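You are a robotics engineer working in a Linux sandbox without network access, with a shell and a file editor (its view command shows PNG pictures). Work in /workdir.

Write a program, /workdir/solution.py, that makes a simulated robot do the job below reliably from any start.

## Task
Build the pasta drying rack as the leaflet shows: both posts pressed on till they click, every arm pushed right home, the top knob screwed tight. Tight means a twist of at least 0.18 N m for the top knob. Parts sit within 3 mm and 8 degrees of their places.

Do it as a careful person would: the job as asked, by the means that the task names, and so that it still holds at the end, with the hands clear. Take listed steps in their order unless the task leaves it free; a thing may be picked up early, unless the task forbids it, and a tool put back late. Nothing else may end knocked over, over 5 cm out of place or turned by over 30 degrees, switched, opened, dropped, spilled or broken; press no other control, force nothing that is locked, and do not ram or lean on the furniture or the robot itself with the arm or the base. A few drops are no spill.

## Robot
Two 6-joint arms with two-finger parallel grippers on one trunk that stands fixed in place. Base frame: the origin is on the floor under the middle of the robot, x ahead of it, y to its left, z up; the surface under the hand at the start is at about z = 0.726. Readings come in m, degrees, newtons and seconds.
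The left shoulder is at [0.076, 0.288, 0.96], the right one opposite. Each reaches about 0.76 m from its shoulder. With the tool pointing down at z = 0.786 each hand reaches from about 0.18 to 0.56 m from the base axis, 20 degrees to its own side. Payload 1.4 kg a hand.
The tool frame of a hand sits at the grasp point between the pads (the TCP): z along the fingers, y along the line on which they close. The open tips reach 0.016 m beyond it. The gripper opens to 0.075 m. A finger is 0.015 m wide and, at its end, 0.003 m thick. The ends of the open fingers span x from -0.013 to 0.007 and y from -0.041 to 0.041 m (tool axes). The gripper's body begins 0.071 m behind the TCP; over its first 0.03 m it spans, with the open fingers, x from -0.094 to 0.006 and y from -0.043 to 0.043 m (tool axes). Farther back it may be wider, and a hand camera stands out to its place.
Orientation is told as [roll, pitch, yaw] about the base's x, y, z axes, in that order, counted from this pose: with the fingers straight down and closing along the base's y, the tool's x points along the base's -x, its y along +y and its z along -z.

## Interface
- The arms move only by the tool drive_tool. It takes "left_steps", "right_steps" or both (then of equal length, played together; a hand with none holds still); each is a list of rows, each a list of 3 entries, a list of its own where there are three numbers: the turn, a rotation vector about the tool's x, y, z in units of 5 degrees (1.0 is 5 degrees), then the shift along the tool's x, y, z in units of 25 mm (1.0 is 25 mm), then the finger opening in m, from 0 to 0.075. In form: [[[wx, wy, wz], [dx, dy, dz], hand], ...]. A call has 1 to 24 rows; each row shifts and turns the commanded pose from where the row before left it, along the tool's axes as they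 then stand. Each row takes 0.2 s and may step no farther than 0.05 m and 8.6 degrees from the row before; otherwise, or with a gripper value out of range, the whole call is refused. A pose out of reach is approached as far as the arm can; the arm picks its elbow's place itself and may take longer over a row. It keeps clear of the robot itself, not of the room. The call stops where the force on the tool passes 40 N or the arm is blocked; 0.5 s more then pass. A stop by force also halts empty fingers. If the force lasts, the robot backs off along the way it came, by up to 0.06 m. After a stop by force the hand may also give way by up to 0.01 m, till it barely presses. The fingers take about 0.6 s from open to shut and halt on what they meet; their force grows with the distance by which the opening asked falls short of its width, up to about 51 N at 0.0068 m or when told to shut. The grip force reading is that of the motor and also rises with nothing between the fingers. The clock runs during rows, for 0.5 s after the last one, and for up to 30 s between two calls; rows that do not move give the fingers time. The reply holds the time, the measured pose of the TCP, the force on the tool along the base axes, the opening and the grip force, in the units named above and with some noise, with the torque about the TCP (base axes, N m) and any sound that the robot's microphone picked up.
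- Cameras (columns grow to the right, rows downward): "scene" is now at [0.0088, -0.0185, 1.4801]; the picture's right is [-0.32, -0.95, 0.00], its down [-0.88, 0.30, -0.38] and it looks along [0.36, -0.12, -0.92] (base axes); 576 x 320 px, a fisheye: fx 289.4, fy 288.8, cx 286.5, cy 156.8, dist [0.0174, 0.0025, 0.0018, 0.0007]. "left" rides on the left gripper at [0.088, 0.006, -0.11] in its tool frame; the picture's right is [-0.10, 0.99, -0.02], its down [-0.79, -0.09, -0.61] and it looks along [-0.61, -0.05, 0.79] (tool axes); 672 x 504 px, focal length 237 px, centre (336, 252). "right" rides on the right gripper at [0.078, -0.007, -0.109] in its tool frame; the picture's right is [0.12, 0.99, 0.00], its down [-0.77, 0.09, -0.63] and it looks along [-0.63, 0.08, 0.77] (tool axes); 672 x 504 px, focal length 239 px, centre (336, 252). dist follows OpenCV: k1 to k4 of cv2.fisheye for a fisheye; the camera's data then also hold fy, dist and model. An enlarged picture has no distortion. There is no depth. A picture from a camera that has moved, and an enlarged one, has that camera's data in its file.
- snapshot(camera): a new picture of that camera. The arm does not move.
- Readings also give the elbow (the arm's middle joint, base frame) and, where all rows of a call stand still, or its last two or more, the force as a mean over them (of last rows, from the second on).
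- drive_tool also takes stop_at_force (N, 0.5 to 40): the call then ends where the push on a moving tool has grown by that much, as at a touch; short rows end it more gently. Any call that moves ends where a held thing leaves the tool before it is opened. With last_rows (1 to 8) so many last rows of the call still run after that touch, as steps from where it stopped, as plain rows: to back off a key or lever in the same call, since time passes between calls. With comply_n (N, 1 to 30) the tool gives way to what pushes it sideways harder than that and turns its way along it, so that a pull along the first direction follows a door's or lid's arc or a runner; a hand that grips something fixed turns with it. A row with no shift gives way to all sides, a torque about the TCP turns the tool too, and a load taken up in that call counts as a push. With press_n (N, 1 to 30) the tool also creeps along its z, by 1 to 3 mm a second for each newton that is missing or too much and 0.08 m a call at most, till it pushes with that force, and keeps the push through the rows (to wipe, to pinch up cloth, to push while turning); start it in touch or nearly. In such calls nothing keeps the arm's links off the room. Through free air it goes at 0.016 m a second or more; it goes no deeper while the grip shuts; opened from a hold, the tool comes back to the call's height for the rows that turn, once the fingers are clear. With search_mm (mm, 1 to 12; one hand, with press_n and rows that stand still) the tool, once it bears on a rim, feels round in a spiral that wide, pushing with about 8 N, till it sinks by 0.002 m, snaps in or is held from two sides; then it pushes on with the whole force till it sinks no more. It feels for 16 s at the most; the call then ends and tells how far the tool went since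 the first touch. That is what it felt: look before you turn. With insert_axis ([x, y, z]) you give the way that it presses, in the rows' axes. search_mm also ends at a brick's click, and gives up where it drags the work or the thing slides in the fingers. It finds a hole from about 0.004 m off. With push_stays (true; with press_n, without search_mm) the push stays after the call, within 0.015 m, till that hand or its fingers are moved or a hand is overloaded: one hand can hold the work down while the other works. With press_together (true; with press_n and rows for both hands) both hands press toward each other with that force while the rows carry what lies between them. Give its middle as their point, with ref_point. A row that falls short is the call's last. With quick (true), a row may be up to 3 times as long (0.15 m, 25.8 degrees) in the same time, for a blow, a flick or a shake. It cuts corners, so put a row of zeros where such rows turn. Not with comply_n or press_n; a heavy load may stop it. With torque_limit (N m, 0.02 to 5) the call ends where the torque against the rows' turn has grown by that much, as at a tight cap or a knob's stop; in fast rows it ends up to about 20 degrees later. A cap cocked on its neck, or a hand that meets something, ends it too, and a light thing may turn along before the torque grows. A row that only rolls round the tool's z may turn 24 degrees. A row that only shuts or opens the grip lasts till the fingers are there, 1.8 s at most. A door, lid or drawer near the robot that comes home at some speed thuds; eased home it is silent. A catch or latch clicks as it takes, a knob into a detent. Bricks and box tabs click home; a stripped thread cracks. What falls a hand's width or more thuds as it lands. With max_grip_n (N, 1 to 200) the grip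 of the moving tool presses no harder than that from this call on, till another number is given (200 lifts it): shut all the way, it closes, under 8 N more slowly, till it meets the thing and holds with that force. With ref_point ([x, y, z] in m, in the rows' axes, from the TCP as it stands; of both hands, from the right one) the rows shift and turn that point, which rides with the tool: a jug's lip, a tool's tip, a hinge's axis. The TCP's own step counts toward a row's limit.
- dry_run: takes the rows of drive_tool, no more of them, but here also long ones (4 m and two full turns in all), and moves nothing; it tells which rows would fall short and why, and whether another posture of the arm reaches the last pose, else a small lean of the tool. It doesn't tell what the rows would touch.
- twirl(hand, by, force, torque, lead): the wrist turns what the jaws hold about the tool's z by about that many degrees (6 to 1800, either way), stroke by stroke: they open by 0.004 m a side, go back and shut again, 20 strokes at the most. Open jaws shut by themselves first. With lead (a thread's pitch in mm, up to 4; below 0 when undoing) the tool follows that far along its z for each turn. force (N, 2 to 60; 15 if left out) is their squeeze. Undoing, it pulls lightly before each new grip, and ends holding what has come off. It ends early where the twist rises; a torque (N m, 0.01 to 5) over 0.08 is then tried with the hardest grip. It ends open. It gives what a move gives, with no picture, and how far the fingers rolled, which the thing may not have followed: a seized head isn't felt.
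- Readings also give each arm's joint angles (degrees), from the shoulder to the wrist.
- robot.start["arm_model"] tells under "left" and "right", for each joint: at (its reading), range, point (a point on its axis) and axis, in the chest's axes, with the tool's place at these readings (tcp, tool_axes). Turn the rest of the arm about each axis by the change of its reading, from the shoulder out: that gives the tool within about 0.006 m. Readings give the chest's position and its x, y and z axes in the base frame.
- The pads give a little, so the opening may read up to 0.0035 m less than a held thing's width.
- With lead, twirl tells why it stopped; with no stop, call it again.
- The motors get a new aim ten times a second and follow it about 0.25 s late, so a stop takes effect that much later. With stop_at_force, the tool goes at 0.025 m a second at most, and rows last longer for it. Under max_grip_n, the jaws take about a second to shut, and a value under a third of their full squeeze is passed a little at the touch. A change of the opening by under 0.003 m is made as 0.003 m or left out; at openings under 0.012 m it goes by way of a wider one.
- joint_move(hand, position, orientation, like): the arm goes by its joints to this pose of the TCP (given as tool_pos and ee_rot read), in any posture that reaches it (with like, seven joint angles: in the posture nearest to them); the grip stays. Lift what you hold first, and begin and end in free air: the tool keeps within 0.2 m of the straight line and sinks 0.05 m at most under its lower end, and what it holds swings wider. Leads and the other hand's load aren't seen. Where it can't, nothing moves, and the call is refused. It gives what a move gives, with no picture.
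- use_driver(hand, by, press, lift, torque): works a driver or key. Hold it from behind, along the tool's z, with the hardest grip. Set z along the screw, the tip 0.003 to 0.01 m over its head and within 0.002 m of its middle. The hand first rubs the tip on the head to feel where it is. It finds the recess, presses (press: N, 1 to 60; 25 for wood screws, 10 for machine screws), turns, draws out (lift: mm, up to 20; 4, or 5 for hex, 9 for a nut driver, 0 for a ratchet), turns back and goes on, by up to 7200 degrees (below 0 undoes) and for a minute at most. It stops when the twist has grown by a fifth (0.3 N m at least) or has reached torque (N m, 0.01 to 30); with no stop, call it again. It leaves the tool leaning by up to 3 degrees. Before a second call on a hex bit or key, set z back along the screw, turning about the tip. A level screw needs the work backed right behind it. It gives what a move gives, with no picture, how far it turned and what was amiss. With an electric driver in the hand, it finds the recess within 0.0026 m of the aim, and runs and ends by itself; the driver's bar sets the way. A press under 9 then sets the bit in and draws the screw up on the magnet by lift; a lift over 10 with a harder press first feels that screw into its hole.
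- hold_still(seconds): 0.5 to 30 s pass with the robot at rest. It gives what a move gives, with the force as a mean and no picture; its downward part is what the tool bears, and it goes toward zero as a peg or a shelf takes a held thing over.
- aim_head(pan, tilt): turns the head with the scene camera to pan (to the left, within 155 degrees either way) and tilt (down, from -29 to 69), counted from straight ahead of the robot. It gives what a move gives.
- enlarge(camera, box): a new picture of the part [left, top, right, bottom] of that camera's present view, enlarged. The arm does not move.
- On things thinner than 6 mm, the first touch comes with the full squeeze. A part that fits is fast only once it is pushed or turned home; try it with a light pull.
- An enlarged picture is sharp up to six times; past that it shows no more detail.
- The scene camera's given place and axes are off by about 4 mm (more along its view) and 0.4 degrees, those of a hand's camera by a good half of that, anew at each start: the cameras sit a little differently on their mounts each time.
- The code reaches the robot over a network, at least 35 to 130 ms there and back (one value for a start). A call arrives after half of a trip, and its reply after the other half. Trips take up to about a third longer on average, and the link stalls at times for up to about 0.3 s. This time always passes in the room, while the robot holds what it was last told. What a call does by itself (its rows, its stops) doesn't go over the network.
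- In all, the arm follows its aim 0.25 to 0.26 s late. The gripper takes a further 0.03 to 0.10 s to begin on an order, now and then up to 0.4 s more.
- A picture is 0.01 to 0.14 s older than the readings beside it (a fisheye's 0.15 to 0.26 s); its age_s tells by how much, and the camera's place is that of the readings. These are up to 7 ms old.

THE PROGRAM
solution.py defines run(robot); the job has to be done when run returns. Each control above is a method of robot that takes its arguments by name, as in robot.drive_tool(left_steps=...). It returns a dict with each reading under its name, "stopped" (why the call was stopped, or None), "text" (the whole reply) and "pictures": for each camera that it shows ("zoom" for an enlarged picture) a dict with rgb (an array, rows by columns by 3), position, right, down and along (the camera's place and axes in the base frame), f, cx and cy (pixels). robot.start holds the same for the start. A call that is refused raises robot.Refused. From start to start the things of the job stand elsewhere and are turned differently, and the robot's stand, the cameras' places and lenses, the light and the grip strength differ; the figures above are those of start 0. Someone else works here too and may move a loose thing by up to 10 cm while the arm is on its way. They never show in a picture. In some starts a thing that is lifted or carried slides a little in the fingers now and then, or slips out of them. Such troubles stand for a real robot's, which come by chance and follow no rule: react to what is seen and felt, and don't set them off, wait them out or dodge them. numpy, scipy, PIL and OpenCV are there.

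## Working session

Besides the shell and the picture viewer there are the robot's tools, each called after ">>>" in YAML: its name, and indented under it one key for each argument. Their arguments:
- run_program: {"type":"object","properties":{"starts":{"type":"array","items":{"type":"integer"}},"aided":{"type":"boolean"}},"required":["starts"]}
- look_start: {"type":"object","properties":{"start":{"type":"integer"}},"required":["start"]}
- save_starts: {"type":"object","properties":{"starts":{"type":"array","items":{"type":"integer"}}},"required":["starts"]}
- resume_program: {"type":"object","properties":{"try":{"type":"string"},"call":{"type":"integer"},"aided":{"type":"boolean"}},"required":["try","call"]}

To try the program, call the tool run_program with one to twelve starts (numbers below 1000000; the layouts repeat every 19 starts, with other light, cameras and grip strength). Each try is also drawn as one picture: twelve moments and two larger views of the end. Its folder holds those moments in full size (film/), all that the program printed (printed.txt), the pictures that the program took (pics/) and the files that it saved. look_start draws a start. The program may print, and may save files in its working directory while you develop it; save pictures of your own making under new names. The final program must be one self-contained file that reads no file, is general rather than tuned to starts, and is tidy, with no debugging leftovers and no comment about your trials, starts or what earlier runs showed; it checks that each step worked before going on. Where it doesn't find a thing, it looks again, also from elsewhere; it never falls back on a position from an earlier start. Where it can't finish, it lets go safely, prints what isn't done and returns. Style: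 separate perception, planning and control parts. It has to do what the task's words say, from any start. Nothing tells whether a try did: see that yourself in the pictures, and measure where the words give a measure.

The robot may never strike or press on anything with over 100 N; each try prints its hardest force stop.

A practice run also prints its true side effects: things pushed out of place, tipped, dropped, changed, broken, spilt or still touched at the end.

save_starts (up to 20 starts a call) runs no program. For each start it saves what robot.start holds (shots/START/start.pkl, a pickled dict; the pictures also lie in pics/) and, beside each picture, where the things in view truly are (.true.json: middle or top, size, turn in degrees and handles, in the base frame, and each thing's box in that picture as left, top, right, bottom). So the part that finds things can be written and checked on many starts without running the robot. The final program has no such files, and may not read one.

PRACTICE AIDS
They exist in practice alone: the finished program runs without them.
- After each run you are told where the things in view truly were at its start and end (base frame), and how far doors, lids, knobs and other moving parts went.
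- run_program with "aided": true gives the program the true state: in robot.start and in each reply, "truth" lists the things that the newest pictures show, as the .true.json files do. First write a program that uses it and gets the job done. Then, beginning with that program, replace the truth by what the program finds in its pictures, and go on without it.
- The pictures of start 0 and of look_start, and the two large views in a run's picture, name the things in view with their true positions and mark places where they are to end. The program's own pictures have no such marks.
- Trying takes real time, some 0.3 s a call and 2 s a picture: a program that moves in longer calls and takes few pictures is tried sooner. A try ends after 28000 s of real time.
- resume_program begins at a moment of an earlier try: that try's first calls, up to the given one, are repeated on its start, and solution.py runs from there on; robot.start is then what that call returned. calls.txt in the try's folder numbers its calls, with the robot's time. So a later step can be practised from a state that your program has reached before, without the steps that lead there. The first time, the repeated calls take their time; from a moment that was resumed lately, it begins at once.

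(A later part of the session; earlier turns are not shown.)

>>> run_program:
  starts: [210,211,212,215,216,219,220,221,222,223,224,226]

```text
start 210: the program ran to its end; ended at 1539 s after 1013 calls; force stops 1, the hardest at 43 N; side effects: rack arm8 is still touched; rack knob is still touched; rack hub1 is still touched; rack arm9 is still touched; picture: runs/051_start210/film.png
truly, at the start (base frame, m): rack foot middle [0.348, -0.104, 0.759], turned 73.0 degrees; six-sided hub middle [0.53, -0.269, 0.751], turned -111.0 degrees; drying arm middle [0.398, -0.022, 0.757], turned 163.0 degrees; drying arm middle [0.409, 0.016, 0.757], turned 163.0 degrees; drying arm middle [0.421, 0.053, 0.757], turned 163.0 degrees; drying arm middle [0.432, 0.091, 0.757], turned -16.0 degrees; drying arm middle [0.443, 0.129, 0.757], turned 163.0 degrees; drying arm middle [0.454, 0.166, 0.757], turned 163.0 degrees; six-sided hub middle [0.42, -0.497, 0.755], turned -42.0 degrees; drying arm middle [0.313, -0.308, 0.757], turned 163.0 degrees; drying arm middle [0.302, -0.346, 0.757], turned 163.0 degrees; drying arm middle [0.296, -0.369, 0.757], turned 163.0 degrees; drying arm middle [0.28, -0.421, 0.757], turned 163.0 degrees; drying arm middle [0.268, -0.459, 0.757], turned -16.0 degrees; drying arm middle [0.257, -0.496, 0.757], turned 163.0 degrees; long post middle [0.468, -0.198, 0.756], turned -16.0 degrees
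truly, at the end (base frame, m): rack foot middle [0.489, -0.359, 0.773], turned -15.0 degrees; six-sided hub middle [0.537, -0.337, 0.919], turned 104.0 degrees; drying arm middle [0.558, -0.415, 0.93], turned -75.0 degrees; drying arm middle [0.613, -0.362, 0.903], turned -19.0 degrees; drying arm middle [0.594, -0.283, 0.896], turned 43.0 degrees; drying arm middle [0.633, -0.307, 0.958], turned -165.0 degrees; drying arm middle [0.575, -0.25, 0.965], turned 76.0 degrees; drying arm middle [0.5, -0.27, 0.99], turned 133.0 degrees; six-sided hub middle [0.556, -0.328, 0.978], turned 15.0 degrees; drying arm middle [0.521, -0.257, 0.919], turned -79.0 degrees; drying arm middle [0.464, -0.31, 0.944], turned -21.0 degrees; drying arm middle [0.48, -0.387, 0.95], turned 40.0 degrees; drying arm middle [0.482, -0.346, 1.006], turned 13.0 degrees; drying arm middle [0.54, -0.405, 1.001], turned -102.0 degrees; drying arm middle [0.615, -0.385, 0.976], turned -44.0 degrees; long post middle [0.517, -0.346, 0.859], turned -71.0 degrees
#969 Trouble: the right hand can't reach along its line
#977 Trouble: a hand can't be got clear
#983 Trouble: a hand can't be got clear
#989 Trouble: a hand can't be got clear
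#995 Trouble: a hand can't be got clear
#1001 Trouble: a hand can't be got clear
#1007 Trouble: a hand can't be got clear
#1013 undone: 1 x knob

start 211: the program ran to its end; ended at 2094 s after 1340 calls; force stops 0; side effects: rack hub1 is still touched; rack knob is still touched; picture: runs/051_start211/film.png
truly, at the start (base frame, m): rack foot middle [0.304, 0.129, 0.752], turned -24.0 degrees; six-sided hub middle [0.389, 0.441, 0.748], turned -113.0 degrees; drying arm middle [0.287, 0.302, 0.75], turned -161.0 degrees; drying arm middle [0.274, 0.339, 0.75], turned -161.0 degrees; drying arm middle [0.262, 0.377, 0.75], turned -161.0 degrees; drying arm middle [0.249, 0.414, 0.75], turned -161.0 degrees; drying arm middle [0.236, 0.451, 0.75], turned -161.0 degrees; drying arm middle [0.223, 0.488, 0.75], turned -161.0 degrees; six-sided hub middle [0.552, -0.066, 0.748], turned 59.0 degrees; drying arm middle [0.385, 0.02, 0.75], turned -161.0 degrees; drying arm middle [0.397, -0.017, 0.75], turned -161.0 degrees; drying arm middle [0.41, -0.055, 0.75], turned -161.0 degrees; drying arm middle [0.423, -0.092, 0.75], turned -161.0 degrees; drying arm middle [0.447, -0.125, 0.75], turned 19.0 degrees; drying arm middle [0.449, -0.166, 0.75], turned -161.0 degrees; long post middle [0.446, 0.199, 0.749], turned 19.0 degrees
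truly, at the end (base frame, m): rack foot middle [0.558, 0.04, 0.758], turned -55.0 degrees; six-sided hub middle [0.584, 0.064, 0.909], turned 124.0 degrees; drying arm middle [0.623, 0.135, 0.896], turned -120.0 degrees; drying arm middle [0.665, 0.069, 0.9], turned -176.0 degrees; drying arm middle [0.63, -0.003, 0.918], turned 124.0 degrees; drying arm middle [0.667, 0.037, 0.969], turned 154.0 degrees; drying arm middle [0.597, -0.007, 0.987], turned 92.0 degrees; drying arm middle [0.528, 0.032, 0.992], turned 32.0 degrees; six-sided hub middle [0.594, 0.073, 0.97], turned -86.0 degrees; drying arm middle [0.55, -0.007, 0.931], turned -116.0 degrees; drying arm middle [0.505, 0.064, 0.928], turned 180.0 degrees; drying arm middle [0.541, 0.133, 0.911], turned 121.0 degrees; drying arm middle [0.524, 0.113, 0.981], turned 150.0 degrees; drying arm middle [0.592, 0.155, 0.964], turned -89.0 degrees; drying arm middle [0.662, 0.117, 0.958], turned 33.0 degrees; long post middle [0.573, 0.054, 0.847], turned -115.0 degrees
#92 Trouble: the long post and its seat aren't both seen
#281 Trouble: the rack isn't as it was
#1135 Trouble: the right hand can't reach along its line
#1170 Trouble: a hand can't be got clear
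#1203 Trouble: a hand can't be got clear
#1224 Trouble: a hand can't be got clear
#1257 Trouble: a hand can't be got clear
#1286 Trouble: a hand can't be got clear
#1311 Trouble: a hand can't be got clear
#1340 undone: 1 x knob

start 212: the program ran to its end; ended at 1993 s after 1327 calls; force stops 0; side effects: none; picture: runs/051_start212/film.png
truly, at the start (base frame, m): rack foot middle [0.268, -0.024, 0.756], turned 29.0 degrees; six-sided hub middle [0.564, 0.165, 0.752], turned 67.0 degrees; drying arm middle [0.37, 0.075, 0.754], turned 166.0 degrees; drying arm middle [0.392, 0.112, 0.754], turned 166.0 degrees; drying arm middle [0.39, 0.155, 0.754], turned 166.0 degrees; drying arm middle [0.4, 0.195, 0.754], turned 166.0 degrees; drying arm middle [0.41, 0.235, 0.754], turned 165.0 degrees; drying arm middle [0.42, 0.276, 0.754], turned -14.0 degrees; six-sided hub middle [0.452, -0.411, 0.748], turned -8.0 degrees; drying arm middle [0.293, -0.231, 0.754], turned 166.0 degrees; drying arm middle [0.283, -0.272, 0.754], turned 166.0 degrees; drying arm middle [0.273, -0.312, 0.754], turned 166.0 degrees; drying arm middle [0.262, -0.352, 0.754], turned 166.0 degrees; drying arm middle [0.252, -0.392, 0.754], turned 166.0 degrees; drying arm middle [0.242, -0.432, 0.754], turned 166.0 degrees; long post middle [0.452, -0.108, 0.752], turned 166.0 degrees
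truly, at the end (base frame, m): rack foot middle [0.321, -0.061, 0.756], turned -158.0 degrees; six-sided hub middle [0.321, -0.061, 0.919], turned 146.0 degrees; drying arm middle [0.243, -0.098, 0.925], turned -155.0 degrees; drying arm middle [0.25, -0.013, 0.926], turned 146.0 degrees; drying arm middle [0.326, 0.025, 0.925], turned 86.0 degrees; drying arm middle [0.283, 0.016, 0.991], turned 116.0 degrees; drying arm middle [0.369, 0.01, 0.991], turned 56.0 degrees; drying arm middle [0.407, -0.066, 0.991], turned 176.0 degrees; six-sided hub middle [0.321, -0.061, 0.985], turned 57.0 degrees; drying arm middle [0.398, -0.023, 0.925], turned -154.0 degrees; drying arm middle [0.392, -0.109, 0.925], turned 146.0 degrees; drying arm middle [0.316, -0.147, 0.925], turned 86.0 degrees; drying arm middle [0.358, -0.138, 0.991], turned 116.0 degrees; drying arm middle [0.272, -0.132, 0.991], turned 55.0 degrees; drying arm middle [0.235, -0.055, 0.991], turned -4.0 degrees; long post middle [0.321, -0.061, 0.851], turned 25.0 degrees
#1327 undone:

start 215: the program ran to its end; ended at 1809 s after 1181 calls; force stops 0; side effects: none; picture: runs/051_start215/film.png
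truly, at the start (base frame, m): rack foot middle [0.294, -0.028, 0.743], turned -176.0 degrees; six-sided hub middle [0.471, 0.249, 0.735], turned -112.0 degrees; drying arm middle [0.275, 0.093, 0.741], turned -177.0 degrees; drying arm middle [0.272, 0.134, 0.741], turned -177.0 degrees; drying arm middle [0.27, 0.176, 0.741], turned -177.0 degrees; drying arm middle [0.267, 0.218, 0.741], turned -177.0 degrees; drying arm middle [0.265, 0.259, 0.741], turned -177.0 degrees; drying arm middle [0.262, 0.301, 0.741], turned -177.0 degrees; six-sided hub middle [0.5, -0.308, 0.736], turned -12.0 degrees; drying arm middle [0.293, -0.225, 0.741], turned -177.0 degrees; drying arm middle [0.296, -0.266, 0.741], turned -177.0 degrees; drying arm middle [0.298, -0.308, 0.741], turned -177.0 degrees; drying arm middle [0.301, -0.35, 0.741], turned -177.0 degrees; drying arm middle [0.303, -0.391, 0.741], turned -177.0 degrees; drying arm middle [0.306, -0.433, 0.741], turned 3.0 degrees; long post middle [0.407, -0.059, 0.74], turned -176.0 degrees
truly, at the end (base frame, m): rack foot middle [0.292, -0.066, 0.743], turned -33.0 degrees; six-sided hub middle [0.292, -0.066, 0.974], turned -64.0 degrees; drying arm middle [0.215, -0.105, 0.914], turned 26.0 degrees; drying arm middle [0.286, -0.153, 0.914], turned 86.0 degrees; drying arm middle [0.22, -0.018, 0.915], turned -34.0 degrees; drying arm middle [0.206, -0.058, 0.98], turned -5.0 degrees; drying arm middle [0.255, 0.012, 0.98], turned -65.0 degrees; drying arm middle [0.341, 0.005, 0.979], turned -125.0 degrees; six-sided hub middle [0.292, -0.066, 0.908], turned 147.0 degrees; drying arm middle [0.298, 0.02, 0.915], turned -94.0 degrees; drying arm middle [0.37, -0.028, 0.915], turned -154.0 degrees; drying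 arm middle [0.364, -0.114, 0.915], turned 146.0 degrees; drying arm middle [0.378, -0.073, 0.979], turned 175.0 degrees; drying arm middle [0.329, -0.144, 0.979], turned 115.0 degrees; drying arm middle [0.243, -0.137, 0.98], turned 55.0 degrees; long post middle [0.292, -0.066, 0.84], turned -94.0 degrees
#1181 undone:

start 216: the program ran to its end; ended at 2211 s after 1299 calls; force stops 0; side effects: none; picture: runs/051_start216/film.png
truly, at the start (base frame, m): rack foot middle [0.291, -0.078, 0.747], turned 176.0 degrees; six-sided hub middle [0.49, 0.233, 0.743], turned 96.0 degrees; drying arm middle [0.308, 0.109, 0.745], turned -1.0 degrees; drying arm middle [0.309, 0.151, 0.745], turned 179.0 degrees; drying arm middle [0.309, 0.192, 0.745], turned 179.0 degrees; drying arm middle [0.31, 0.233, 0.745], turned 179.0 degrees; drying arm middle [0.31, 0.275, 0.745], turned 179.0 degrees; drying arm middle [0.311, 0.316, 0.745], turned 179.0 degrees; six-sided hub middle [0.464, -0.331, 0.743], turned 114.0 degrees; drying arm middle [0.304, -0.207, 0.745], turned -1.0 degrees; drying arm middle [0.304, -0.248, 0.745], turned 179.0 degrees; drying arm middle [0.303, -0.289, 0.745], turned 179.0 degrees; drying arm middle [0.303, -0.331, 0.745], turned 179.0 degrees; drying arm middle [0.302, -0.372, 0.745], turned 179.0 degrees; drying arm middle [0.302, -0.414, 0.745], turned 179.0 degrees; long post middle [0.429, -0.05, 0.744], turned -180.0 degrees
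truly, at the end (base frame, m): rack foot middle [0.309, -0.04, 0.747], turned 100.0 degrees; six-sided hub middle [0.309, -0.039, 0.911], turned -83.0 degrees; drying arm middle [0.319, -0.125, 0.916], turned -84.0 degrees; drying arm middle [0.24, -0.091, 0.917], turned 37.0 degrees; drying arm middle [0.23, -0.005, 0.917], turned -23.0 degrees; drying arm middle [0.223, -0.05, 0.983], turned 7.0 degrees; drying arm middle [0.256, 0.028, 0.982], turned -52.0 degrees; drying arm middle [0.341, 0.04, 0.981], turned -112.0 degrees; six-sided hub middle [0.309, -0.04, 0.976], turned -112.0 degrees; drying arm middle [0.298, 0.046, 0.916], turned 97.0 degrees; drying arm middle [0.377, 0.012, 0.917], turned -143.0 degrees; drying arm middle [0.387, -0.074, 0.917], turned 156.0 degrees; drying arm middle [0.394, -0.026, 0.983], turned -171.0 degrees; drying arm middle [0.362, -0.107, 0.981], turned 128.0 degrees; drying arm middle [0.276, -0.119, 0.981], turned 68.0 degrees; long post middle [0.309, -0.04, 0.843], turned -84.0 degrees
#264 Trouble: the rack isn't as it was
#657 Trouble: the fingers missed the arm
#674 Trouble: the fingers missed the arm
#692 Trouble: the fingers missed the arm
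#1299 undone:

start 219: the program ran to its end; ended at 2046 s after 1243 calls; force stops 0; side effects: none; picture: runs/051_start219/film.png
truly, at the start (base frame, m): rack foot middle [0.296, -0.091, 0.751], turned -139.0 degrees; six-sided hub middle [0.456, 0.365, 0.738], turned -89.0 degrees; drying arm middle [0.386, 0.102, 0.749], turned 178.0 degrees; drying arm middle [0.388, 0.142, 0.749], turned 178.0 degrees; drying arm middle [0.389, 0.182, 0.749], turned 178.0 degrees; drying arm middle [0.39, 0.221, 0.749], turned 178.0 degrees; drying arm middle [0.392, 0.261, 0.749], turned 178.0 degrees; drying arm middle [0.393, 0.301, 0.749], turned 178.0 degrees; six-sided hub middle [0.585, -0.322, 0.738], turned -157.0 degrees; drying arm middle [0.375, -0.201, 0.749], turned 178.0 degrees; drying arm middle [0.374, -0.241, 0.749], turned 178.0 degrees; drying arm middle [0.373, -0.281, 0.749], turned 178.0 degrees; drying arm middle [0.371, -0.32, 0.749], turned 178.0 degrees; drying arm middle [0.37, -0.36, 0.749], turned 178.0 degrees; drying arm middle [0.366, -0.384, 0.749], turned 178.0 degrees; long post middle [0.499, -0.054, 0.748], turned 180.0 degrees
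truly, at the end (base frame, m): rack foot middle [0.353, -0.038, 0.751], turned 36.0 degrees; six-sided hub middle [0.353, -0.038, 0.971], turned -118.0 degrees; drying arm middle [0.278, -0.002, 0.913], turned 154.0 degrees; drying arm middle [0.348, 0.045, 0.914], turned 93.0 degrees; drying arm middle [0.422, 0.008, 0.914], turned 33.0 degrees; drying arm middle [0.393, 0.035, 0.977], turned 61.0 degrees; drying arm middle [0.435, -0.035, 0.977], turned 1.0 degrees; drying arm middle [0.396, -0.108, 0.977], turned -59.0 degrees; six-sided hub middle [0.353, -0.038, 0.908], turned -86.0 degrees; drying arm middle [0.427, -0.075, 0.914], turned -27.0 degrees; drying arm middle [0.361, -0.12, 0.913], turned -84.0 degrees; drying arm middle [0.285, -0.085, 0.913], turned -145.0 degrees; drying arm middle [0.313, -0.11, 0.977], turned -119.0 degrees; drying arm middle [0.27, -0.039, 0.977], turned -179.0 degrees; drying arm middle [0.309, 0.033, 0.977], turned 121.0 degrees; long post middle [0.353, -0.038, 0.843], turned 152.0 degrees
#1243 undone:

start 220: the program ran to its end; ended at 2056 s after 1194 calls; force stops 0; side effects: none; picture: runs/051_start220/film.png
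truly, at the start (base frame, m): rack foot middle [0.336, -0.074, 0.757], turned 144.0 degrees; six-sided hub middle [0.578, -0.024, 0.75], turned 126.0 degrees; drying arm middle [0.396, 0.072, 0.755], turned 171.0 degrees; drying arm middle [0.402, 0.112, 0.755], turned 171.0 degrees; drying arm middle [0.409, 0.152, 0.755], turned 171.0 degrees; drying arm middle [0.415, 0.192, 0.755], turned 171.0 degrees; drying arm middle [0.421, 0.233, 0.755], turned 171.0 degrees; drying arm middle [0.427, 0.273, 0.755], turned 171.0 degrees; six-sided hub middle [0.495, -0.377, 0.753], turned 27.0 degrees; drying arm middle [0.35, -0.235, 0.755], turned -9.0 degrees; drying arm middle [0.344, -0.275, 0.755], turned 171.0 degrees; drying arm middle [0.338, -0.315, 0.755], turned 171.0 degrees; drying arm middle [0.332, -0.356, 0.755], turned 171.0 degrees; drying arm middle [0.326, -0.396, 0.755], turned 171.0 degrees; drying arm middle [0.32, -0.436, 0.755], turned 171.0 degrees; long post middle [0.493, -0.1, 0.754], turned -9.0 degrees
truly, at the end (base frame, m): rack foot middle [0.346, -0.071, 0.757], turned -46.0 degrees; six-sided hub middle [0.346, -0.071, 0.918], turned -48.0 degrees; drying arm middle [0.32, -0.151, 0.923], turned -108.0 degrees; drying arm middle [0.264, -0.09, 0.923], turned -167.0 degrees; drying arm middle [0.289, -0.009, 0.924], turned 132.0 degrees; drying arm middle [0.266, -0.043, 0.987], turned 161.0 degrees; drying arm middle [0.33, 0.012, 0.988], turned 101.0 degrees; drying arm middle [0.41, -0.016, 0.988], turned 40.0 degrees; six-sided hub middle [0.346, -0.071, 0.982], turned 41.0 degrees; drying arm middle [0.375, 0.009, 0.923], turned -111.0 degrees; drying arm middle [0.429, -0.054, 0.924], turned 12.0 degrees; drying arm middle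 [0.403, -0.134, 0.924], turned -48.0 degrees; drying arm middle [0.425, -0.1, 0.987], turned 160.0 degrees; drying arm middle [0.365, -0.154, 0.987], turned -77.0 degrees; drying arm middle [0.282, -0.126, 0.987], turned 40.0 degrees; long post middle [0.346, -0.071, 0.851], turned 71.0 degrees
#30 Trouble: the robot refused joint_move: it found no way there; nothing moved
#1194 undone:

start 221: the program ran to its end; ended at 2089 s after 1284 calls; force stops 0; side effects: none; picture: runs/051_start221/film.png
truly, at the start (base frame, m): rack foot middle [0.315, 0.119, 0.757], turned 151.0 degrees; six-sided hub middle [0.462, 0.42, 0.753], turned 73.0 degrees; drying arm middle [0.322, 0.287, 0.755], turned 10.0 degrees; drying arm middle [0.315, 0.328, 0.755], turned -170.0 degrees; drying arm middle [0.308, 0.37, 0.755], turned -170.0 degrees; drying arm middle [0.301, 0.411, 0.755], turned -170.0 degrees; drying arm middle [0.294, 0.452, 0.755], turned -170.0 degrees; drying arm middle [0.287, 0.493, 0.755], turned -170.0 degrees; six-sided hub middle [0.602, -0.134, 0.749], turned 161.0 degrees; drying arm middle [0.374, -0.026, 0.755], turned 10.0 degrees; drying arm middle [0.381, -0.067, 0.755], turned -170.0 degrees; drying arm middle [0.388, -0.108, 0.755], turned -170.0 degrees; drying arm middle [0.395, -0.149, 0.755], turned -170.0 degrees; drying arm middle [0.402, -0.19, 0.755], turned -170.0 degrees; drying arm middle [0.409, -0.231, 0.755], turned -170.0 degrees; long post middle [0.471, 0.151, 0.754], turned 8.0 degrees
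truly, at the end (base frame, m): rack foot middle [0.334, 0.108, 0.757], turned -116.0 degrees; six-sided hub middle [0.334, 0.109, 0.922], turned -177.0 degrees; drying arm middle [0.293, 0.032, 0.927], turned -118.0 degrees; drying arm middle [0.379, 0.035, 0.927], turned 121.0 degrees; drying arm middle [0.42, 0.112, 0.927], turned -178.0 degrees; drying arm middle [0.41, 0.067, 0.993], turned 151.0 degrees; drying arm middle [0.408, 0.153, 0.993], turned -149.0 degrees; drying arm middle [0.335, 0.195, 0.992], turned 89.0 degrees; six-sided hub middle [0.334, 0.109, 0.987], turned 92.0 degrees; drying arm middle [0.373, 0.185, 0.926], turned -117.0 degrees; drying arm middle [0.289, 0.182, 0.928], turned 121.0 degrees; drying arm middle [0.247, 0.105, 0.927], turned -178.0 degrees; drying arm middle [0.258, 0.15, 0.993], turned 151.0 degrees; drying arm middle [0.26, 0.064, 0.993], turned -149.0 degrees; drying arm middle [0.334, 0.022, 0.993], turned -90.0 degrees; long post middle [0.334, 0.108, 0.853], turned 62.0 degrees
#492 Trouble: the short post can't be brought to its seat as it is held
#1284 undone:

start 222: the program ran to its end; ended at 1491 s after 876 calls; force stops 0; side effects: none; picture: runs/051_start222/film.png
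truly, at the start (base frame, m): rack foot middle [0.434, 0.064, 0.744], turned 35.0 degrees; six-sided hub middle [0.642, 0.145, 0.737], turned -83.0 degrees; drying arm middle [0.451, 0.224, 0.742], turned 0.0 degrees; drying arm middle [0.451, 0.264, 0.742], turned -180.0 degrees; drying arm middle [0.457, 0.287, 0.742], turned -180.0 degrees; drying arm middle [0.45, 0.344, 0.742], turned -180.0 degrees; drying arm middle [0.45, 0.385, 0.742], turned -180.0 degrees; drying arm middle [0.45, 0.425, 0.742], turned -180.0 degrees; six-sided hub middle [0.647, -0.07, 0.736], turned -100.0 degrees; drying arm middle [0.451, -0.083, 0.742], turned -180.0 degrees; drying arm middle [0.451, -0.123, 0.742], turned -180.0 degrees; drying arm middle [0.451, -0.163, 0.742], turned -180.0 degrees; drying arm middle [0.451, -0.204, 0.742], turned -180.0 degrees; drying arm middle [0.451, -0.244, 0.742], turned -180.0 degrees; drying arm middle [0.451, -0.284, 0.742], turned -180.0 degrees; long post middle [0.571, 0.071, 0.741], turned -180.0 degrees
truly, at the end (base frame, m): rack foot middle [0.384, 0.06, 0.744], turned 17.0 degrees; six-sided hub middle [0.384, 0.06, 0.903], turned 76.0 degrees; drying arm middle [0.364, -0.021, 0.908], turned 76.0 degrees; drying arm middle [0.444, 0.002, 0.908], turned -44.0 degrees; drying arm middle [0.464, 0.083, 0.908], turned 16.0 degrees; drying arm middle [0.465, 0.038, 0.972], turned -16.0 degrees; drying arm middle [0.444, 0.118, 0.972], turned 44.0 degrees; drying arm middle [0.363, 0.141, 0.972], turned 104.0 degrees; six-sided hub middle [0.384, 0.06, 0.966], turned -136.0 degrees; drying arm middle [0.405, 0.141, 0.909], turned 75.0 degrees; drying arm middle [0.325, 0.119, 0.908], turned 135.0 degrees; drying arm middle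 [0.303, 0.038, 0.909], turned -165.0 degrees; drying arm middle [0.304, 0.083, 0.972], turned 164.0 degrees; drying arm middle [0.324, 0.002, 0.972], turned -137.0 degrees; drying arm middle [0.403, -0.021, 0.972], turned -77.0 degrees; long post middle [0.384, 0.06, 0.837], turned 75.0 degrees
#815 Trouble: the knob isn't where it was
#826 Trouble: there is no knob that can be taken
#832 Trouble: there is no knob that can be taken
#838 Trouble: there is no knob that can be taken
#844 Trouble: there is no knob that can be taken
#856 Trouble: the fingers missed the knob
#871 Trouble: the knob isn't where it was
#876 undone: 1 x knob

start 223: the program ran to its end; ended at 1972 s after 1242 calls; force stops 0; side effects: none; picture: runs/051_start223/film.png
truly, at the start (base frame, m): rack foot middle [0.359, -0.046, 0.741], turned 94.0 degrees; six-sided hub middle [0.583, 0.257, 0.737], turned 61.0 degrees; drying arm middle [0.424, 0.144, 0.739], turned 168.0 degrees; drying arm middle [0.432, 0.184, 0.739], turned 168.0 degrees; drying arm middle [0.441, 0.224, 0.739], turned 168.0 degrees; drying arm middle [0.449, 0.263, 0.739], turned 168.0 degrees; drying arm middle [0.457, 0.303, 0.739], turned 168.0 degrees; drying arm middle [0.465, 0.343, 0.739], turned 168.0 degrees; six-sided hub middle [0.447, -0.404, 0.737], turned -61.0 degrees; drying arm middle [0.362, -0.158, 0.739], turned 168.0 degrees; drying arm middle [0.354, -0.198, 0.739], turned 168.0 degrees; drying arm middle [0.346, -0.237, 0.739], turned 168.0 degrees; drying arm middle [0.337, -0.277, 0.739], turned 168.0 degrees; drying arm middle [0.329, -0.317, 0.739], turned 168.0 degrees; drying arm middle [0.321, -0.356, 0.739], turned 168.0 degrees; long post middle [0.511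, -0.031, 0.738], turned -12.0 degrees
truly, at the end (base frame, m): rack foot middle [0.337, 0.013, 0.741], turned -163.0 degrees; six-sided hub middle [0.337, 0.014, 0.901], turned -162.0 degrees; drying arm middle [0.257, -0.012, 0.907], turned -163.0 degrees; drying arm middle [0.318, -0.068, 0.907], turned -104.0 degrees; drying arm middle [0.398, -0.044, 0.907], turned -44.0 degrees; drying arm middle [0.358, -0.068, 0.971], turned -76.0 degrees; drying arm middle [0.418, -0.009, 0.971], turned -15.0 degrees; drying arm middle [0.397, 0.073, 0.971], turned 45.0 degrees; six-sided hub middle [0.337, 0.013, 0.965], turned -75.0 degrees; drying arm middle [0.417, 0.038, 0.907], turned 17.0 degrees; drying arm middle [0.357, 0.095, 0.907], turned 76.0 degrees; drying arm middle [0.276, 0.071, 0.907], turned 137.0 degrees; drying arm middle [0.317, 0.095, 0.971], turned 104.0 degrees; drying arm middle [0.256, 0.036, 0.97], turned -16.0 degrees; drying arm middle [0.277, -0.045, 0.97], turned 44.0 degrees; long post middle [0.337, 0.013, 0.835], turned -164.0 degrees
#1242 undone:

start 224: the program ran to its end; ended at 2146 s after 1362 calls; force stops 0; side effects: none; picture: runs/051_start224/film.png
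truly, at the start (base frame, m): rack foot middle [0.244, 0.078, 0.748], turned 105.0 degrees; six-sided hub middle [0.449, 0.412, 0.744], turned 90.0 degrees; drying arm middle [0.313, 0.211, 0.745], turned -168.0 degrees; drying arm middle [0.305, 0.251, 0.745], turned -168.0 degrees; drying arm middle [0.296, 0.292, 0.745], turned -168.0 degrees; drying arm middle [0.288, 0.333, 0.745], turned -168.0 degrees; drying arm middle [0.28, 0.373, 0.745], turned -168.0 degrees; drying arm middle [0.271, 0.414, 0.745], turned -168.0 degrees; six-sided hub middle [0.544, -0.215, 0.744], turned -53.0 degrees; drying arm middle [0.377, -0.098, 0.745], turned -168.0 degrees; drying arm middle [0.385, -0.139, 0.745], turned -168.0 degrees; drying arm middle [0.393, -0.179, 0.745], turned -168.0 degrees; drying arm middle [0.402, -0.22, 0.745], turned -168.0 degrees; drying arm middle [0.41, -0.26, 0.745], turned -168.0 degrees; drying arm middle [0.419, -0.301, 0.745], turned -168.0 degrees; long post middle [0.465, 0.095, 0.744], turned 79.0 degrees
truly, at the end (base frame, m): rack foot middle [0.307, 0.03, 0.748], turned -148.0 degrees; six-sided hub middle [0.307, 0.03, 0.976], turned 180.0 degrees; drying arm middle [0.3, 0.116, 0.916], turned -86.0 degrees; drying arm middle [0.378, 0.078, 0.917], turned -147.0 degrees; drying arm middle [0.384, -0.008, 0.917], turned 154.0 degrees; drying arm middle [0.349, -0.044, 0.982], turned 120.0 degrees; drying arm middle [0.393, 0.028, 0.982], turned 178.0 degrees; drying arm middle [0.351, 0.104, 0.982], turned -122.0 degrees; six-sided hub middle [0.307, 0.03, 0.911], turned -25.0 degrees; drying arm middle [0.313, -0.055, 0.917], turned -86.0 degrees; drying arm middle [0.235, -0.018, 0.917], turned -146.0 degrees; drying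 arm middle [0.229, 0.068, 0.917], turned 154.0 degrees; drying arm middle [0.265, 0.105, 0.982], turned 119.0 degrees; drying arm middle [0.221, 0.032, 0.982], turned 179.0 degrees; drying arm middle [0.262, -0.043, 0.983], turned -122.0 degrees; long post middle [0.307, 0.03, 0.843], turned -89.0 degrees
#268 Trouble: the rack isn't as it was
#570 Trouble: the short post can't be brought to its seat as it is held
#1362 undone:

start 226: the program ran to its end; ended at 1745 s after 1101 calls; force stops 0; side effects: none; picture: runs/051_start226/film.png
truly, at the start (base frame, m): rack foot middle [0.455, 0.075, 0.756], turned 80.0 degrees; six-sided hub middle [0.64, 0.253, 0.752], turned 39.0 degrees; drying arm middle [0.503, 0.167, 0.754], turned 174.0 degrees; drying arm middle [0.507, 0.205, 0.754], turned 174.0 degrees; drying arm middle [0.511, 0.244, 0.754], turned 174.0 degrees; drying arm middle [0.515, 0.283, 0.754], turned 174.0 degrees; drying arm middle [0.519, 0.322, 0.754], turned 174.0 degrees; drying arm middle [0.524, 0.361, 0.754], turned 174.0 degrees; six-sided hub middle [0.608, -0.201, 0.752], turned 22.0 degrees; drying arm middle [0.471, -0.13, 0.754], turned -6.0 degrees; drying arm middle [0.467, -0.169, 0.754], turned 174.0 degrees; drying arm middle [0.463, -0.208, 0.754], turned 174.0 degrees; drying arm middle [0.458, -0.247, 0.754], turned 174.0 degrees; drying arm middle [0.454, -0.286, 0.754], turned 174.0 degrees; drying arm middle [0.45, -0.325, 0.754], turned 174.0 degrees; long post middle [0.603, 0.006, 0.753], turned 174.0 degrees
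truly, at the end (base frame, m): rack foot middle [0.411, 0.014, 0.756], turned -59.0 degrees; six-sided hub middle [0.411, 0.015, 0.973], turned 151.0 degrees; drying arm middle [0.365, 0.081, 0.916], turned 124.0 degrees; drying arm middle [0.33, 0.008, 0.916], turned -176.0 degrees; drying arm middle [0.377, -0.059, 0.916], turned -115.0 degrees; drying arm middle [0.342, -0.028, 0.978], turned -149.0 degrees; drying arm middle [0.413, -0.067, 0.978], turned -89.0 degrees; drying arm middle [0.482, -0.025, 0.978], turned -29.0 degrees; six-sided hub middle [0.411, 0.014, 0.911], turned 65.0 degrees; drying arm middle [0.457, -0.053, 0.917], turned 124.0 degrees; drying arm middle [0.492, 0.02, 0.917], turned 3.0 degrees; drying arm middle [0.447, 0.087, 0.916], turned 64.0 degrees; drying arm middle [0.479, 0.059, 0.978], turned 34.0 degrees; drying arm middle [0.411, 0.096, 0.978], turned 90.0 degrees; drying arm middle [0.341, 0.055, 0.978], turned 150.0 degrees; long post middle [0.411, 0.014, 0.847], turned -58.0 degrees
#1101 undone:
```

```bash
cd /workdir && dev/lg 051_start210 'tap' | awk -F'[# ]' '$2>=815 && $2<=985' | sed -E 's/ (lon|hub|arm|sho)-?[0-9.]+//g' | cut -c1-200
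```

```text
#815 lean 15 True [-0.6 -0. -3.2 -0.6 0. -9.2] [0.1 -0.8 -1.2 0. -0. -10.3] [10.77 11.66 4.49] [-10.04 -12.57 -2.89]
#816 lean 12.8 True [-0.4 1. -2.1 0.2 0.3 -0.7] [0.1 -0.3 -2.3 0.2 -0.1 -0.3] [-2.97 15.5 -3.24] [-0.32 -12.49 4.41]
#817 lean 6.4 True [-0.3 0.9 -2. 0.1 0.1 -0.3] [-0.2 0. -2.8 0.1 0.1 -0.1] [-3.57 10.94 -3.31] [-1.12 -5.07 2.72]
#818 lean 0 True [-0.5 0.5 -1.9 0.1 0.2 -0.1] [-0.3 1.2 -2.5 0.2 0. 0.1] [-5.83 4.55 -3.77] [2.24 0.15 1.61]
#823 rack 0.89(1597)/0.93(1616)/0.92(1550) [327.4 -141. 754.6](0.88,0.89,31)(0.96,0.85,34)
#827 pair True [0.1 0.3 -1.2 -0.1 -0.3 0. ] [0.1 -0.1 -0.3 0.7 -0.6 -0. ]
#827 checkpoint pair17 t=2114 cpu=83
#827 hold knob right 1.3 26.2 tilt 145 48 [0.445 -0.321 0.753]
#830 locate knob 0.98(65) 0.98(83) 0.98 [2.4 0.1 0.6 0. 0.3 0.3]
#833 take knob (([0.8, 0.5, 0.8, -0.4, -0.2, -0.1]), 0.0286)
#835 in hand knob 1.00 [-1.5 0.4 0.3 0.4 0.2 0.4]
#840 in hand knob 0.84 [0.2 0.1 -0.1 0. -0.8 0.1]
#842 look 0.94(783)/0.93(864) 0.84(43)/0.00(0) [-2.7 -2. 34.6 -0.7 -0.4 0.1] doubt 0.67 [327.9 -140.8 754.7]
#848 look 0.95(755)/0.93(846) 0.86(44)/0.00(0) [-2.2 -0.2 13.7 -0.8 0.7 0.2] doubt 0.66 [328. -140.8 754.7]
#851 look 0.95(711)/0.93(841) 0.84(41)/0.00(0) [0. 0.2 12.4 -1.1 0.7 -0.3] doubt 0.66 [328. -140.7 754.8]
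#852 creep [0.2 0.3 10. -0.1 -0.2 -0.2]
#853 creep [0.3 0.2 8.3 -0.4 0. -0.2]
#854 lean 0 True [1.2 0.6 8.4 0.2 -0.4 -0.2] [1.79 3.14 4.61]
#855 lean 1.5 True [1.2 -1.2 8.3 0.2 -0.5 23.8] [-4.16 -0.57 -1.1 ]
#856 lean 3 True [0.7 1.4 8.1 0.4 -0.4 -24.2] [-2.05 -3.22 1.09]
#857 lean 0 True [1.5 0.9 8.3 0.1 -0.2 -24.4] [-2.35 -1.95 -2.93]
#859 find turn [0.44 0.43 0.42 0.43 0.43 0.42 0.42 0.45 0.43 0.46 0.48 0.74 0.92 0.92 0.43]
#859 look 0.91(766)/0.95(885) 0.74(36)/0.00(0) [0.6 -0.2 8.4 0.1 -0.4 -44.7] doubt 0.39 [327.5 -141.9 754.8]
#860 lean 0 True [1.2 -1.5 8.4 -0.2 -0.7 -0.5] [-2.58 -0.73 -1.16]
#861 lean 1.5 True [2.1 -2. 8.3 -0.5 -0.7 24.3] [-3.93 -0.54 -0.75]
#862 lean 3 True [0.1 0.5 8.3 -0. -0.5 -24.8] [-1.92 -2.91 0.65]
#863 lean 0 True [0.4 -0.7 8.4 -0.1 -0.3 -25. ] [-2.98 -1.99 -4.6 ]
#865 look 0.94(660)/0.95(914) 0.74(37)/0.00(0) [0.5 0. 8.4 -0. -0.2 -25.1] doubt 0.40 [327.6 -141.8 754.8]
#876 look 0.97(711)/0.93(947) 0.98(40)/0.69(1) [-0.2 -0.2 8.5 -1.3 1.7 -6. ] doubt 0.59 [327. -138.9 754.9]
#886 look 0.95(714)/0.89(866) 0.99(43)/0.00(0) [0.2 -0.1 8.5 -0.7 0.8 -5.3] doubt 0.64 [320.7 -138.4 755. ]
#896 look 0.97(714)/0.93(904) 0.99(43)/0.00(0) [0.2 -0. 8.5 -0.6 0.6 -4.9] doubt 0.64 [319. -140.5 755.1]
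#906 look 0.98(699)/0.93(929) 0.98(43)/0.00(0) [0.3 0. 8.6 -0.4 0.3 -4. ] doubt 0.63 [313.2 -147. 755.2]
#907 lean 0 True [-3.7 0.1 5.1 -0.4 0.5 -0.1] [-0.84 1.86 2.21]
#908 lean 0 True [-2.5 0.5 5.2 -0.2 0.3 -0.1] [-3.03 0.32 0.98]
#910 look 0.97(662)/0.93(918) 0.99(42)/0.00(0) [0.7 0.3 8.4 0.2 -0.5 -0.2] doubt 0.39 [308. -148.4 754.9]
#911 lean 0 True [0.4 0.7 8.1 0.2 -0.5 0.1] [-0.47 0.58 4.72]
#912 lean 1.5 True [-2.1 0.3 7.5 0.5 -0.3 24.7] [-5.23 0. -0.73]
#913 lean 3 True [1.9 2.6 8.5 0.4 -0.6 -24. ] [1.7 0.65 6.34]
#914 lean 0 True [0.6 1.3 8.4 0.2 -0.2 -23.6] [-3.73 -0.03 -4.52]
#916 look 0.96(674)/0.92(930) 0.97(37)/0.00(0) [0.9 -0.1 8.3 0. 0.2 -23.1] doubt 0.40 [308.9 -148. 754.9]
#927 find turn [0.35 0.36 0.32 0.36 0.35 0.37 0.38 0.4 0.44 0.48 0.94 0.94 0.43 0.4 0.37]
#927 look 0.98(761)/0.93(870) 0.98(43)/0.00(0) [-1.1 -0.3 8.5 -0.7 1.1 -13.7] doubt 0.64 [304.6 -147.9 755.4]
#937 find turn [0.37 0.36 0.33 0.36 0.39 0.38 0.38 0.39 0.43 0.72 0.95 0.85 0.43 0.39 0.39]
#937 look 0.97(728)/0.95(916) 0.99(45)/0.95(13) [-1.5 -0.1 8.7 -0.6 1. -13.6] doubt 0.27 [297. -143.2 755.7]
#947 find turn [0.35 0.33 0.34 0.34 0.36 0.35 0.36 0.37 0.39 0.41 0.94 0.93 0.43 0.37 0.36]
#947 look 0.97(765)/0.93(966) 0.99(39)/0.88(20) [-1.4 0.1 8.8 -0.6 1. -13.7] doubt 0.25 [304. -138.3 756.4]
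#957 find turn [0.37 0.36 0.34 0.35 0.35 0.37 0.36 0.36 0.39 0.39 0.93 0.93 0.48 0.38 0.35]
#957 look 0.98(768)/0.91(988) 0.99(38)/0.82(16) [-1.5 0.3 9. -0.8 1.2 -13.7] doubt 0.25 [309.5 -134.3 757.1]
#958 lean 0 True [-7.1 3.6 1.4 0.6 2.4 -2.1] [-6.36 0.48 -5.66]
#959 lean 0 True [-2.5 5.7 -0.1 1. 0.8 -3.3] [4.02 0.62 2.77]
#961 find turn [0.27 0.28 0.26 0.26 0.28 0.28 0.29 0.34 0.57 0.76 0.4 0.34 0.32 0.29 0.29]
#961 look 0.43(669)/0.85(944) 0.94(39)/0.83(14) [-1. -1.8 5. 2. -1.1 -14.1] doubt 0.23 [298.8 -139.7 756.6]
#963 in hand knob 0.97 [-0.6 -0.3 -0.2 -2.6 3.9 -0. ]
#965 look 0.97(719)/0.84(998) 0.96(40)/0.77(15) [-0.6 0.6 8.7 -1. 1.8 -12.8] doubt 0.25 [298.9 -140. 757. ]
#965 lean 0 False [-0.6 0.6 8.7 -1. 1.8 -12.8] [4.02 0.62 2.77]
#965 lean 1.5 False [-0.6 0.6 8.7 -1. 1.8 -12.8] [4.02 0.62 2.77]
#966 lean 3 True [5.1 0.7 7.2 -0.3 -0.9 -25.6] [3.35 1.99 5.25]
#967 lean 0 True [5. 0.5 7. -0.2 -0.7 -25.7] [-3.61 1.78 -3.16]
#969 look 0.97(741)/0.83(1029) 0.98(41)/0.87(20) [0.1 0.7 8.5 0.6 -0.7 -23.4] doubt 0.22 [300.8 -137.9 756.9]
#969 Trouble: the right hand can't reach along its line
#969 checkpoint trouble969 t=2650 cpu=152
#973 drive_tool {'stopped': 'stopped in row 4 (right hand): the force on the tool passed its limit at 43 N (the readings are from after the stop); the commanded pose is now the measured one'
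#975 drive_tool {'stopped': 'stopped in row 10 (right hand): the arm was blocked (hand on something outside); the commanded pose is now the measured one', 'stopped in row 10 (right hand)': '
#977 drive_tool {'stopped': 'stopped in row 10 (right hand): the arm was blocked (hand on something outside); the commanded pose is now the measured one', 'stopped in row 10 (right hand)': '
#977 Trouble: a hand can't be got clear
#977 checkpoint trouble977 t=2710 cpu=153
#979 drive_tool {'stopped': 'stopped in row 10 (right hand): the arm was blocked (hand on something outside); the commanded pose is now the measured one', 'stopped in row 10 (right hand)': '
#981 drive_tool {'stopped': 'stopped in row 10 (right hand): the arm was blocked (hand on something outside); the commanded pose is now the measured one', 'stopped in row 10 (right hand)': '
#983 drive_tool {'stopped': 'stopped in row 10 (right hand): the arm was blocked (hand on something outside); the commanded pose is now the measured one', 'stopped in row 10 (right hand)': '
#983 Trouble: a hand can't be got clear
#983 checkpoint trouble983 t=2757 cpu=154
#985 drive_tool {'stopped': 'stopped in row 10 (right hand): the arm was blocked (hand on something outside); the commanded pose is now the measured one', 'stopped in row 10 (right hand)': '
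```

View /workdir/runs/051_start210/film.png

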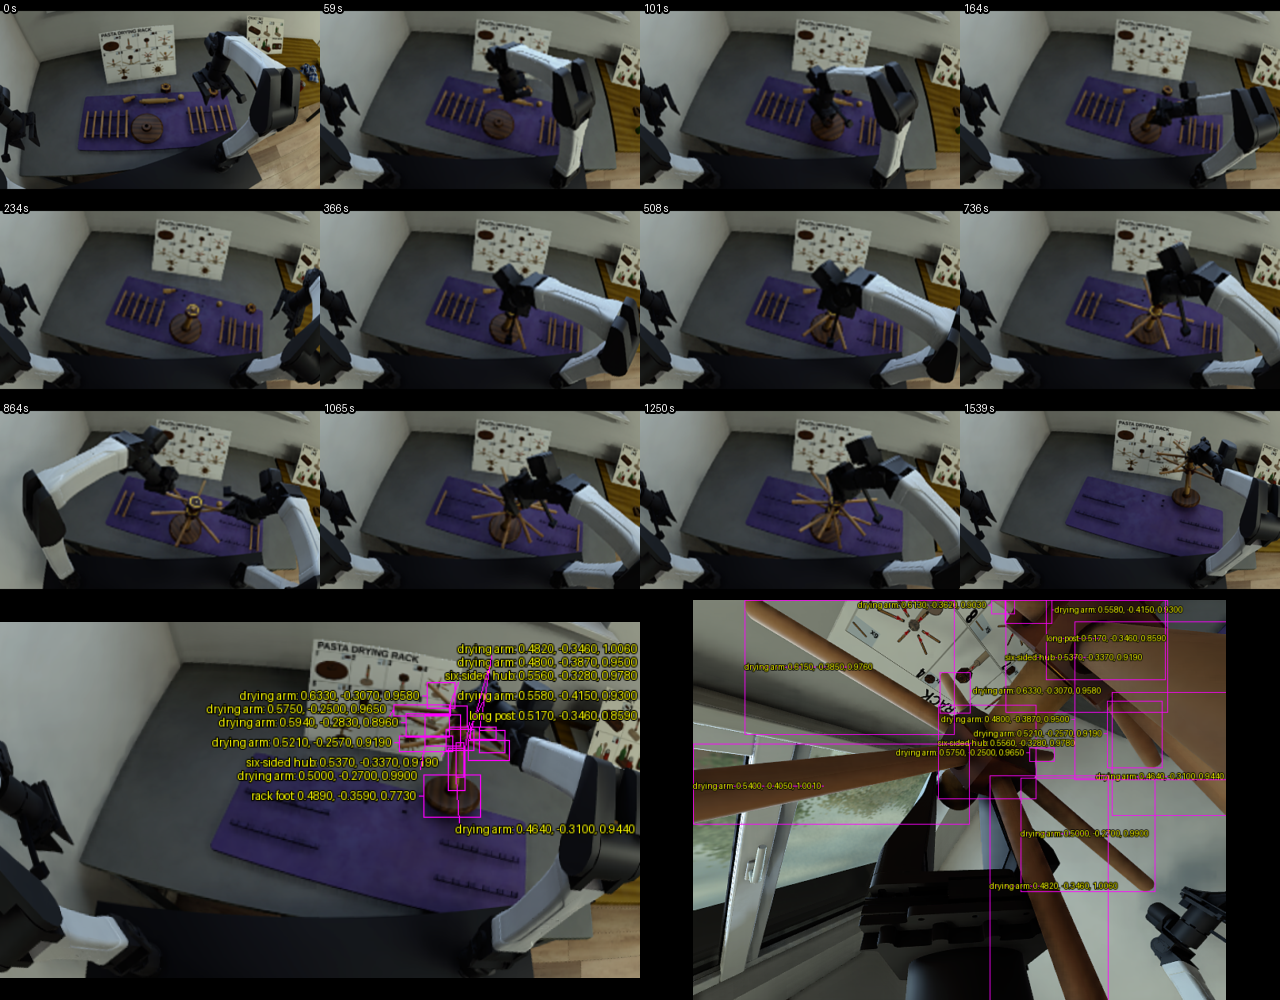

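```bash
cd /workdir && dev/lg 051_start211 'tap' | awk -F'[# ]' '$2>=1040 && $2<=1140' | sed -E 's/ (lon|hub|arm|sho)-?[0-9.]+//g' | grep -A60 "hold knob" | cut -c1-170; cat src/c_parts.py | head -120
```

```text
def box(x, y, z):
    return np.array(list(itertools.product(x, y, z)), float) * MM


def prism(axis, centre, radius, span):
    """The corners of an eight-sided stand-in for a cylinder along a coordinate axis; lengths in mm."""
    spokes = turn(axis, (np.arange(8) + 0.5) * np.pi / 4)[:, :3, (axis + 1) % 3] * radius * 1.08
    return np.vstack([spokes + centre + np.eye(3)[axis] * end for end in span]) * MM


def beads(start, end, radius):
    """A row of overlapping balls, each as x, y, z and radius."""
    count = 1 + int(np.ceil(norm(np.subtract(end, start)) / (1.2 * radius)))
    return np.c_[np.linspace(start, end, count), np.full(count, radius)]


def wreath(reach, z, radius, count):
    return np.c_[turn(2, (np.arange(count) + 0.5) * 2 * np.pi / count)[:, :3, 0] * reach + z * Z, np.full(count, radius)]


def place_balls(T, balls):
    return np.c_[place(T, balls[:, :3]), balls[:, 3]]


class Kit:
    """The rack's parts. Each stands on its origin with z up; sizes are in mm of a kit of scale 1."""

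    COUNT = {"foot": 1, "long post": 1, "hub": 2, "arm": 12, "short post": 1, "knob": 1}
    HEIGHT = {"foot": 31.9, "long post": 180, "hub": 24.3, "arm": 140.6, "short post": 72.8, "knob": 27.7}
    HEX, HUB_FLAT, HOLE_HEIGHT, HOLE_SLOPE, HOLE_DEPTH = 7.5, 26.25, 14.2, 4 * DEG, 15.2
    # For a part on another: how high it sits, how it is turned, and how far it goes from the first touch.
    SEATS = {("long post", "foot"): (17.2, 0, 14.7), ("hub", "long post"): (142.5, 0, 37.5),
             ("short post", "long post"): (167.3, 0, 12.7), ("hub", "short post"): (37.3, 30, 23.6),
             ("knob", "short post"): (61.6, 0, 11.2)}
    MASS = {"foot": 0.19, "long post": 0.05, "hub": 0.035, "arm": 0.009, "short post": 0.015, "knob": 0.01}
    BOARD, BOARD_THICK = (149.3, 385.7), 9

    def __init__(self, scale):
        self.resize(scale)

    def resize(self, scale):
        self.mm = scale * MM
        self.shapes = {kind: Shape(pale=kind not in ("foot", "hub")) for kind in self.COUNT}
        foot, post, hub, arm, stub, knob = self.shapes.values()
        six, flat = self.HEX, self.HUB_FLAT

        self._turned(foot, [(0.4, 75, 0), (11.1, 75, 0.3), (16, 67.85, 1)])
        self._turned(foot, [(16, 22.2, 0), (31.3, 20.6, 0.5), (31.9, 19.9, 0.5)], None, (False, True))
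        foot.add_mark(shift(31.9 * self.mm * Z), six * self.mm, 0, 2.0)
        foot.balls = np.r_[wreath(66, 8.5, 9, 30), wreath(50, 8.5, 9, 18), wreath(32, 8.5, 9, 12), wreath(12, 22, 10, 8)]

        self._turned(post, [(0, six - 1.1, 0.5), (1.1, six, 0.5), (14.7, six, 0)], 0, (True, False))
        self._turned(post, [(14.7, 12, 0.5), (15.7, 13, 0.5), (141.3, 13, 0.5), (142.3, 12, 0.5)])
        self._turned(post, [(142.3, six, 0), (178.9, six, 0.5), (180, six - 1.1, 0.5)], 0, (False, True))
        post.balls = np.r_[beads(8 * Z, 8 * Z, 8.5), beads(25 * Z, 132 * Z, 13), beads(150 * Z, 172 * Z, 8.5)]

        self._turned(hub, [(0, flat - 0.8, 0.5), (0.8, flat, 0.5), (23.5, flat, 0.5), (24.3, flat - 0.8, 0.5)], 0)
        for radius, phase in ((17.5, None), (20.75, None), (six, 0)):
            hub.add_mark(shift(24.3 * self.mm * Z), radius * self.mm, phase)
        hub.add_mark(turn(0, np.pi), six * self.mm, 0)
        for k, (radius, sunk, weight) in itertools.product(range(6), ((6.75, 0, 0.7), (5.7, 1.1, 1.5))):
            hub.add_mark(self.mouth(k) @ turn(1, self.HOLE_SLOPE) @ shift(-sunk * self.mm * Z), radius * self.mm, None, weight)
        hub.balls = np.r_[wreath(18, 12, 12.5, 6), beads(12 * Z, 12 * Z, 12.5)]

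        self._turned(arm, [(0, 4.7, 0.3), (0.8, 5.5, 0.3), (139.8, 5.5, 0.3), (140.6, 4.7, 0.3)])
        arm.balls = beads(4 * Z, 136.6 * Z, 5.8)

        self._turned(stub, [(0, 12.2, 0.3), (0.8, 13, 0.3), (36.5, 13, 0.3), (37.3, 12.2, 0.3)])
        self._turned(stub, [(37.3, six, 0), (59.8, six, 0.5), (60.9, six - 1.1, 0.5)], np.pi / 6, (False, True))
        self._turned(stub, [(60.9, 3.4, 0), (72, 3.4, 0), (72.8, 2.7, 0)], None, (False, True))
        stub.add_mark(turn(0, np.pi), six * self.mm, 0)
        stub.balls = np.r_[beads(11 * Z, 26 * Z, 13), beads(44 * Z, 53 * Z, 8.5), beads(64 * Z, 68 * Z, 4)]

        self._turned(knob, [(0, 11.7, 0), (0.5, 12.15, 0), (5, 12.15, 0), (11, 14.9, 0), (20.9, 14.9, 0), (25.2, 11.05, 0), (27.7, 7.3, 0)])
        knob.balls = beads(15 * Z, 15 * Z, 15)

        board = self.shapes["board"] = Shape()
        (a, b), gaps = self.BOARD, (-1, 1)
        board.add_piece(box((-a, a), (-b, b), (-self.BOARD_THICK, 0)) * scale)
        for i in gaps:
            board.add_line(*(np.array([i * a, j * (b - 15), 0]) * self.mm for j in gaps), Z, Z, 1.0, 8 * MM)
            board.add_line(*(np.array([j * (a - 15), i * b, 0]) * self.mm for j in gaps), Z, Z, 1.0, 4 * MM)
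        rails = [(x, i * y, 6.5, 8.7) for x in (24, -70.5) for i in gaps for y in np.linspace(144, 354, 36)]
        board.balls = np.vstack(rails + [(x, i * 49, 6, 7) for x in (76, 106) for i in gaps])
        for shape in self.shapes.values():
            shape.balls = shape.balls * self.mm

    def _turned(self, shape, profile, phase=None, ends=(True, True)):
        shape.add_turned([(z * self.mm, r * self.mm, weight) for z, r, weight in profile], phase, ends)

    def seats(self, kind, under):
        """The poses that a part may have when it is home on the part under it."""
        if kind == "arm":
            return [self.mouth(k) @ shift(-self.HOLE_DEPTH * self.mm * Z) for k in range(6)]
        height, phase, _ = self.SEATS[kind, under]
        return [shift(height * self.mm * Z) @ turn(2, (phase + 60 * k) * DEG) for k in range(6)]

    def entry(self, kind, under):
        """How far a part goes along its axis from its first touch until it is home."""
        return self.mm * (self.HOLE_DEPTH if kind == "arm" else self.SEATS[kind, under][2])

    def mouth(self, k):
        """The mouth of a hub's k-th hole, with z pointing out along the hole."""
        at = np.array([self.HUB_FLAT, 0, self.HOLE_HEIGHT]) * self.mm
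        return turn(2, k * np.pi / 3) @ shift(at) @ turn(1, np.pi / 2 - self.HOLE_SLOPE)


class Part(Node):
    """A part of the kit. Its parent is None while it lies loose, else the hand or the part that carries it."""

    def __init__(self, kind, kit, T):
        self.kind, self.kit, self.local, self.parent = kind, kit, T, None
        self.seat, self.home, self.clicked, self.gauged = None, False, False, False

    @property
    def shape(self):
        return self.kit.shapes[self.kind]

    @property
    def middle(self):
```

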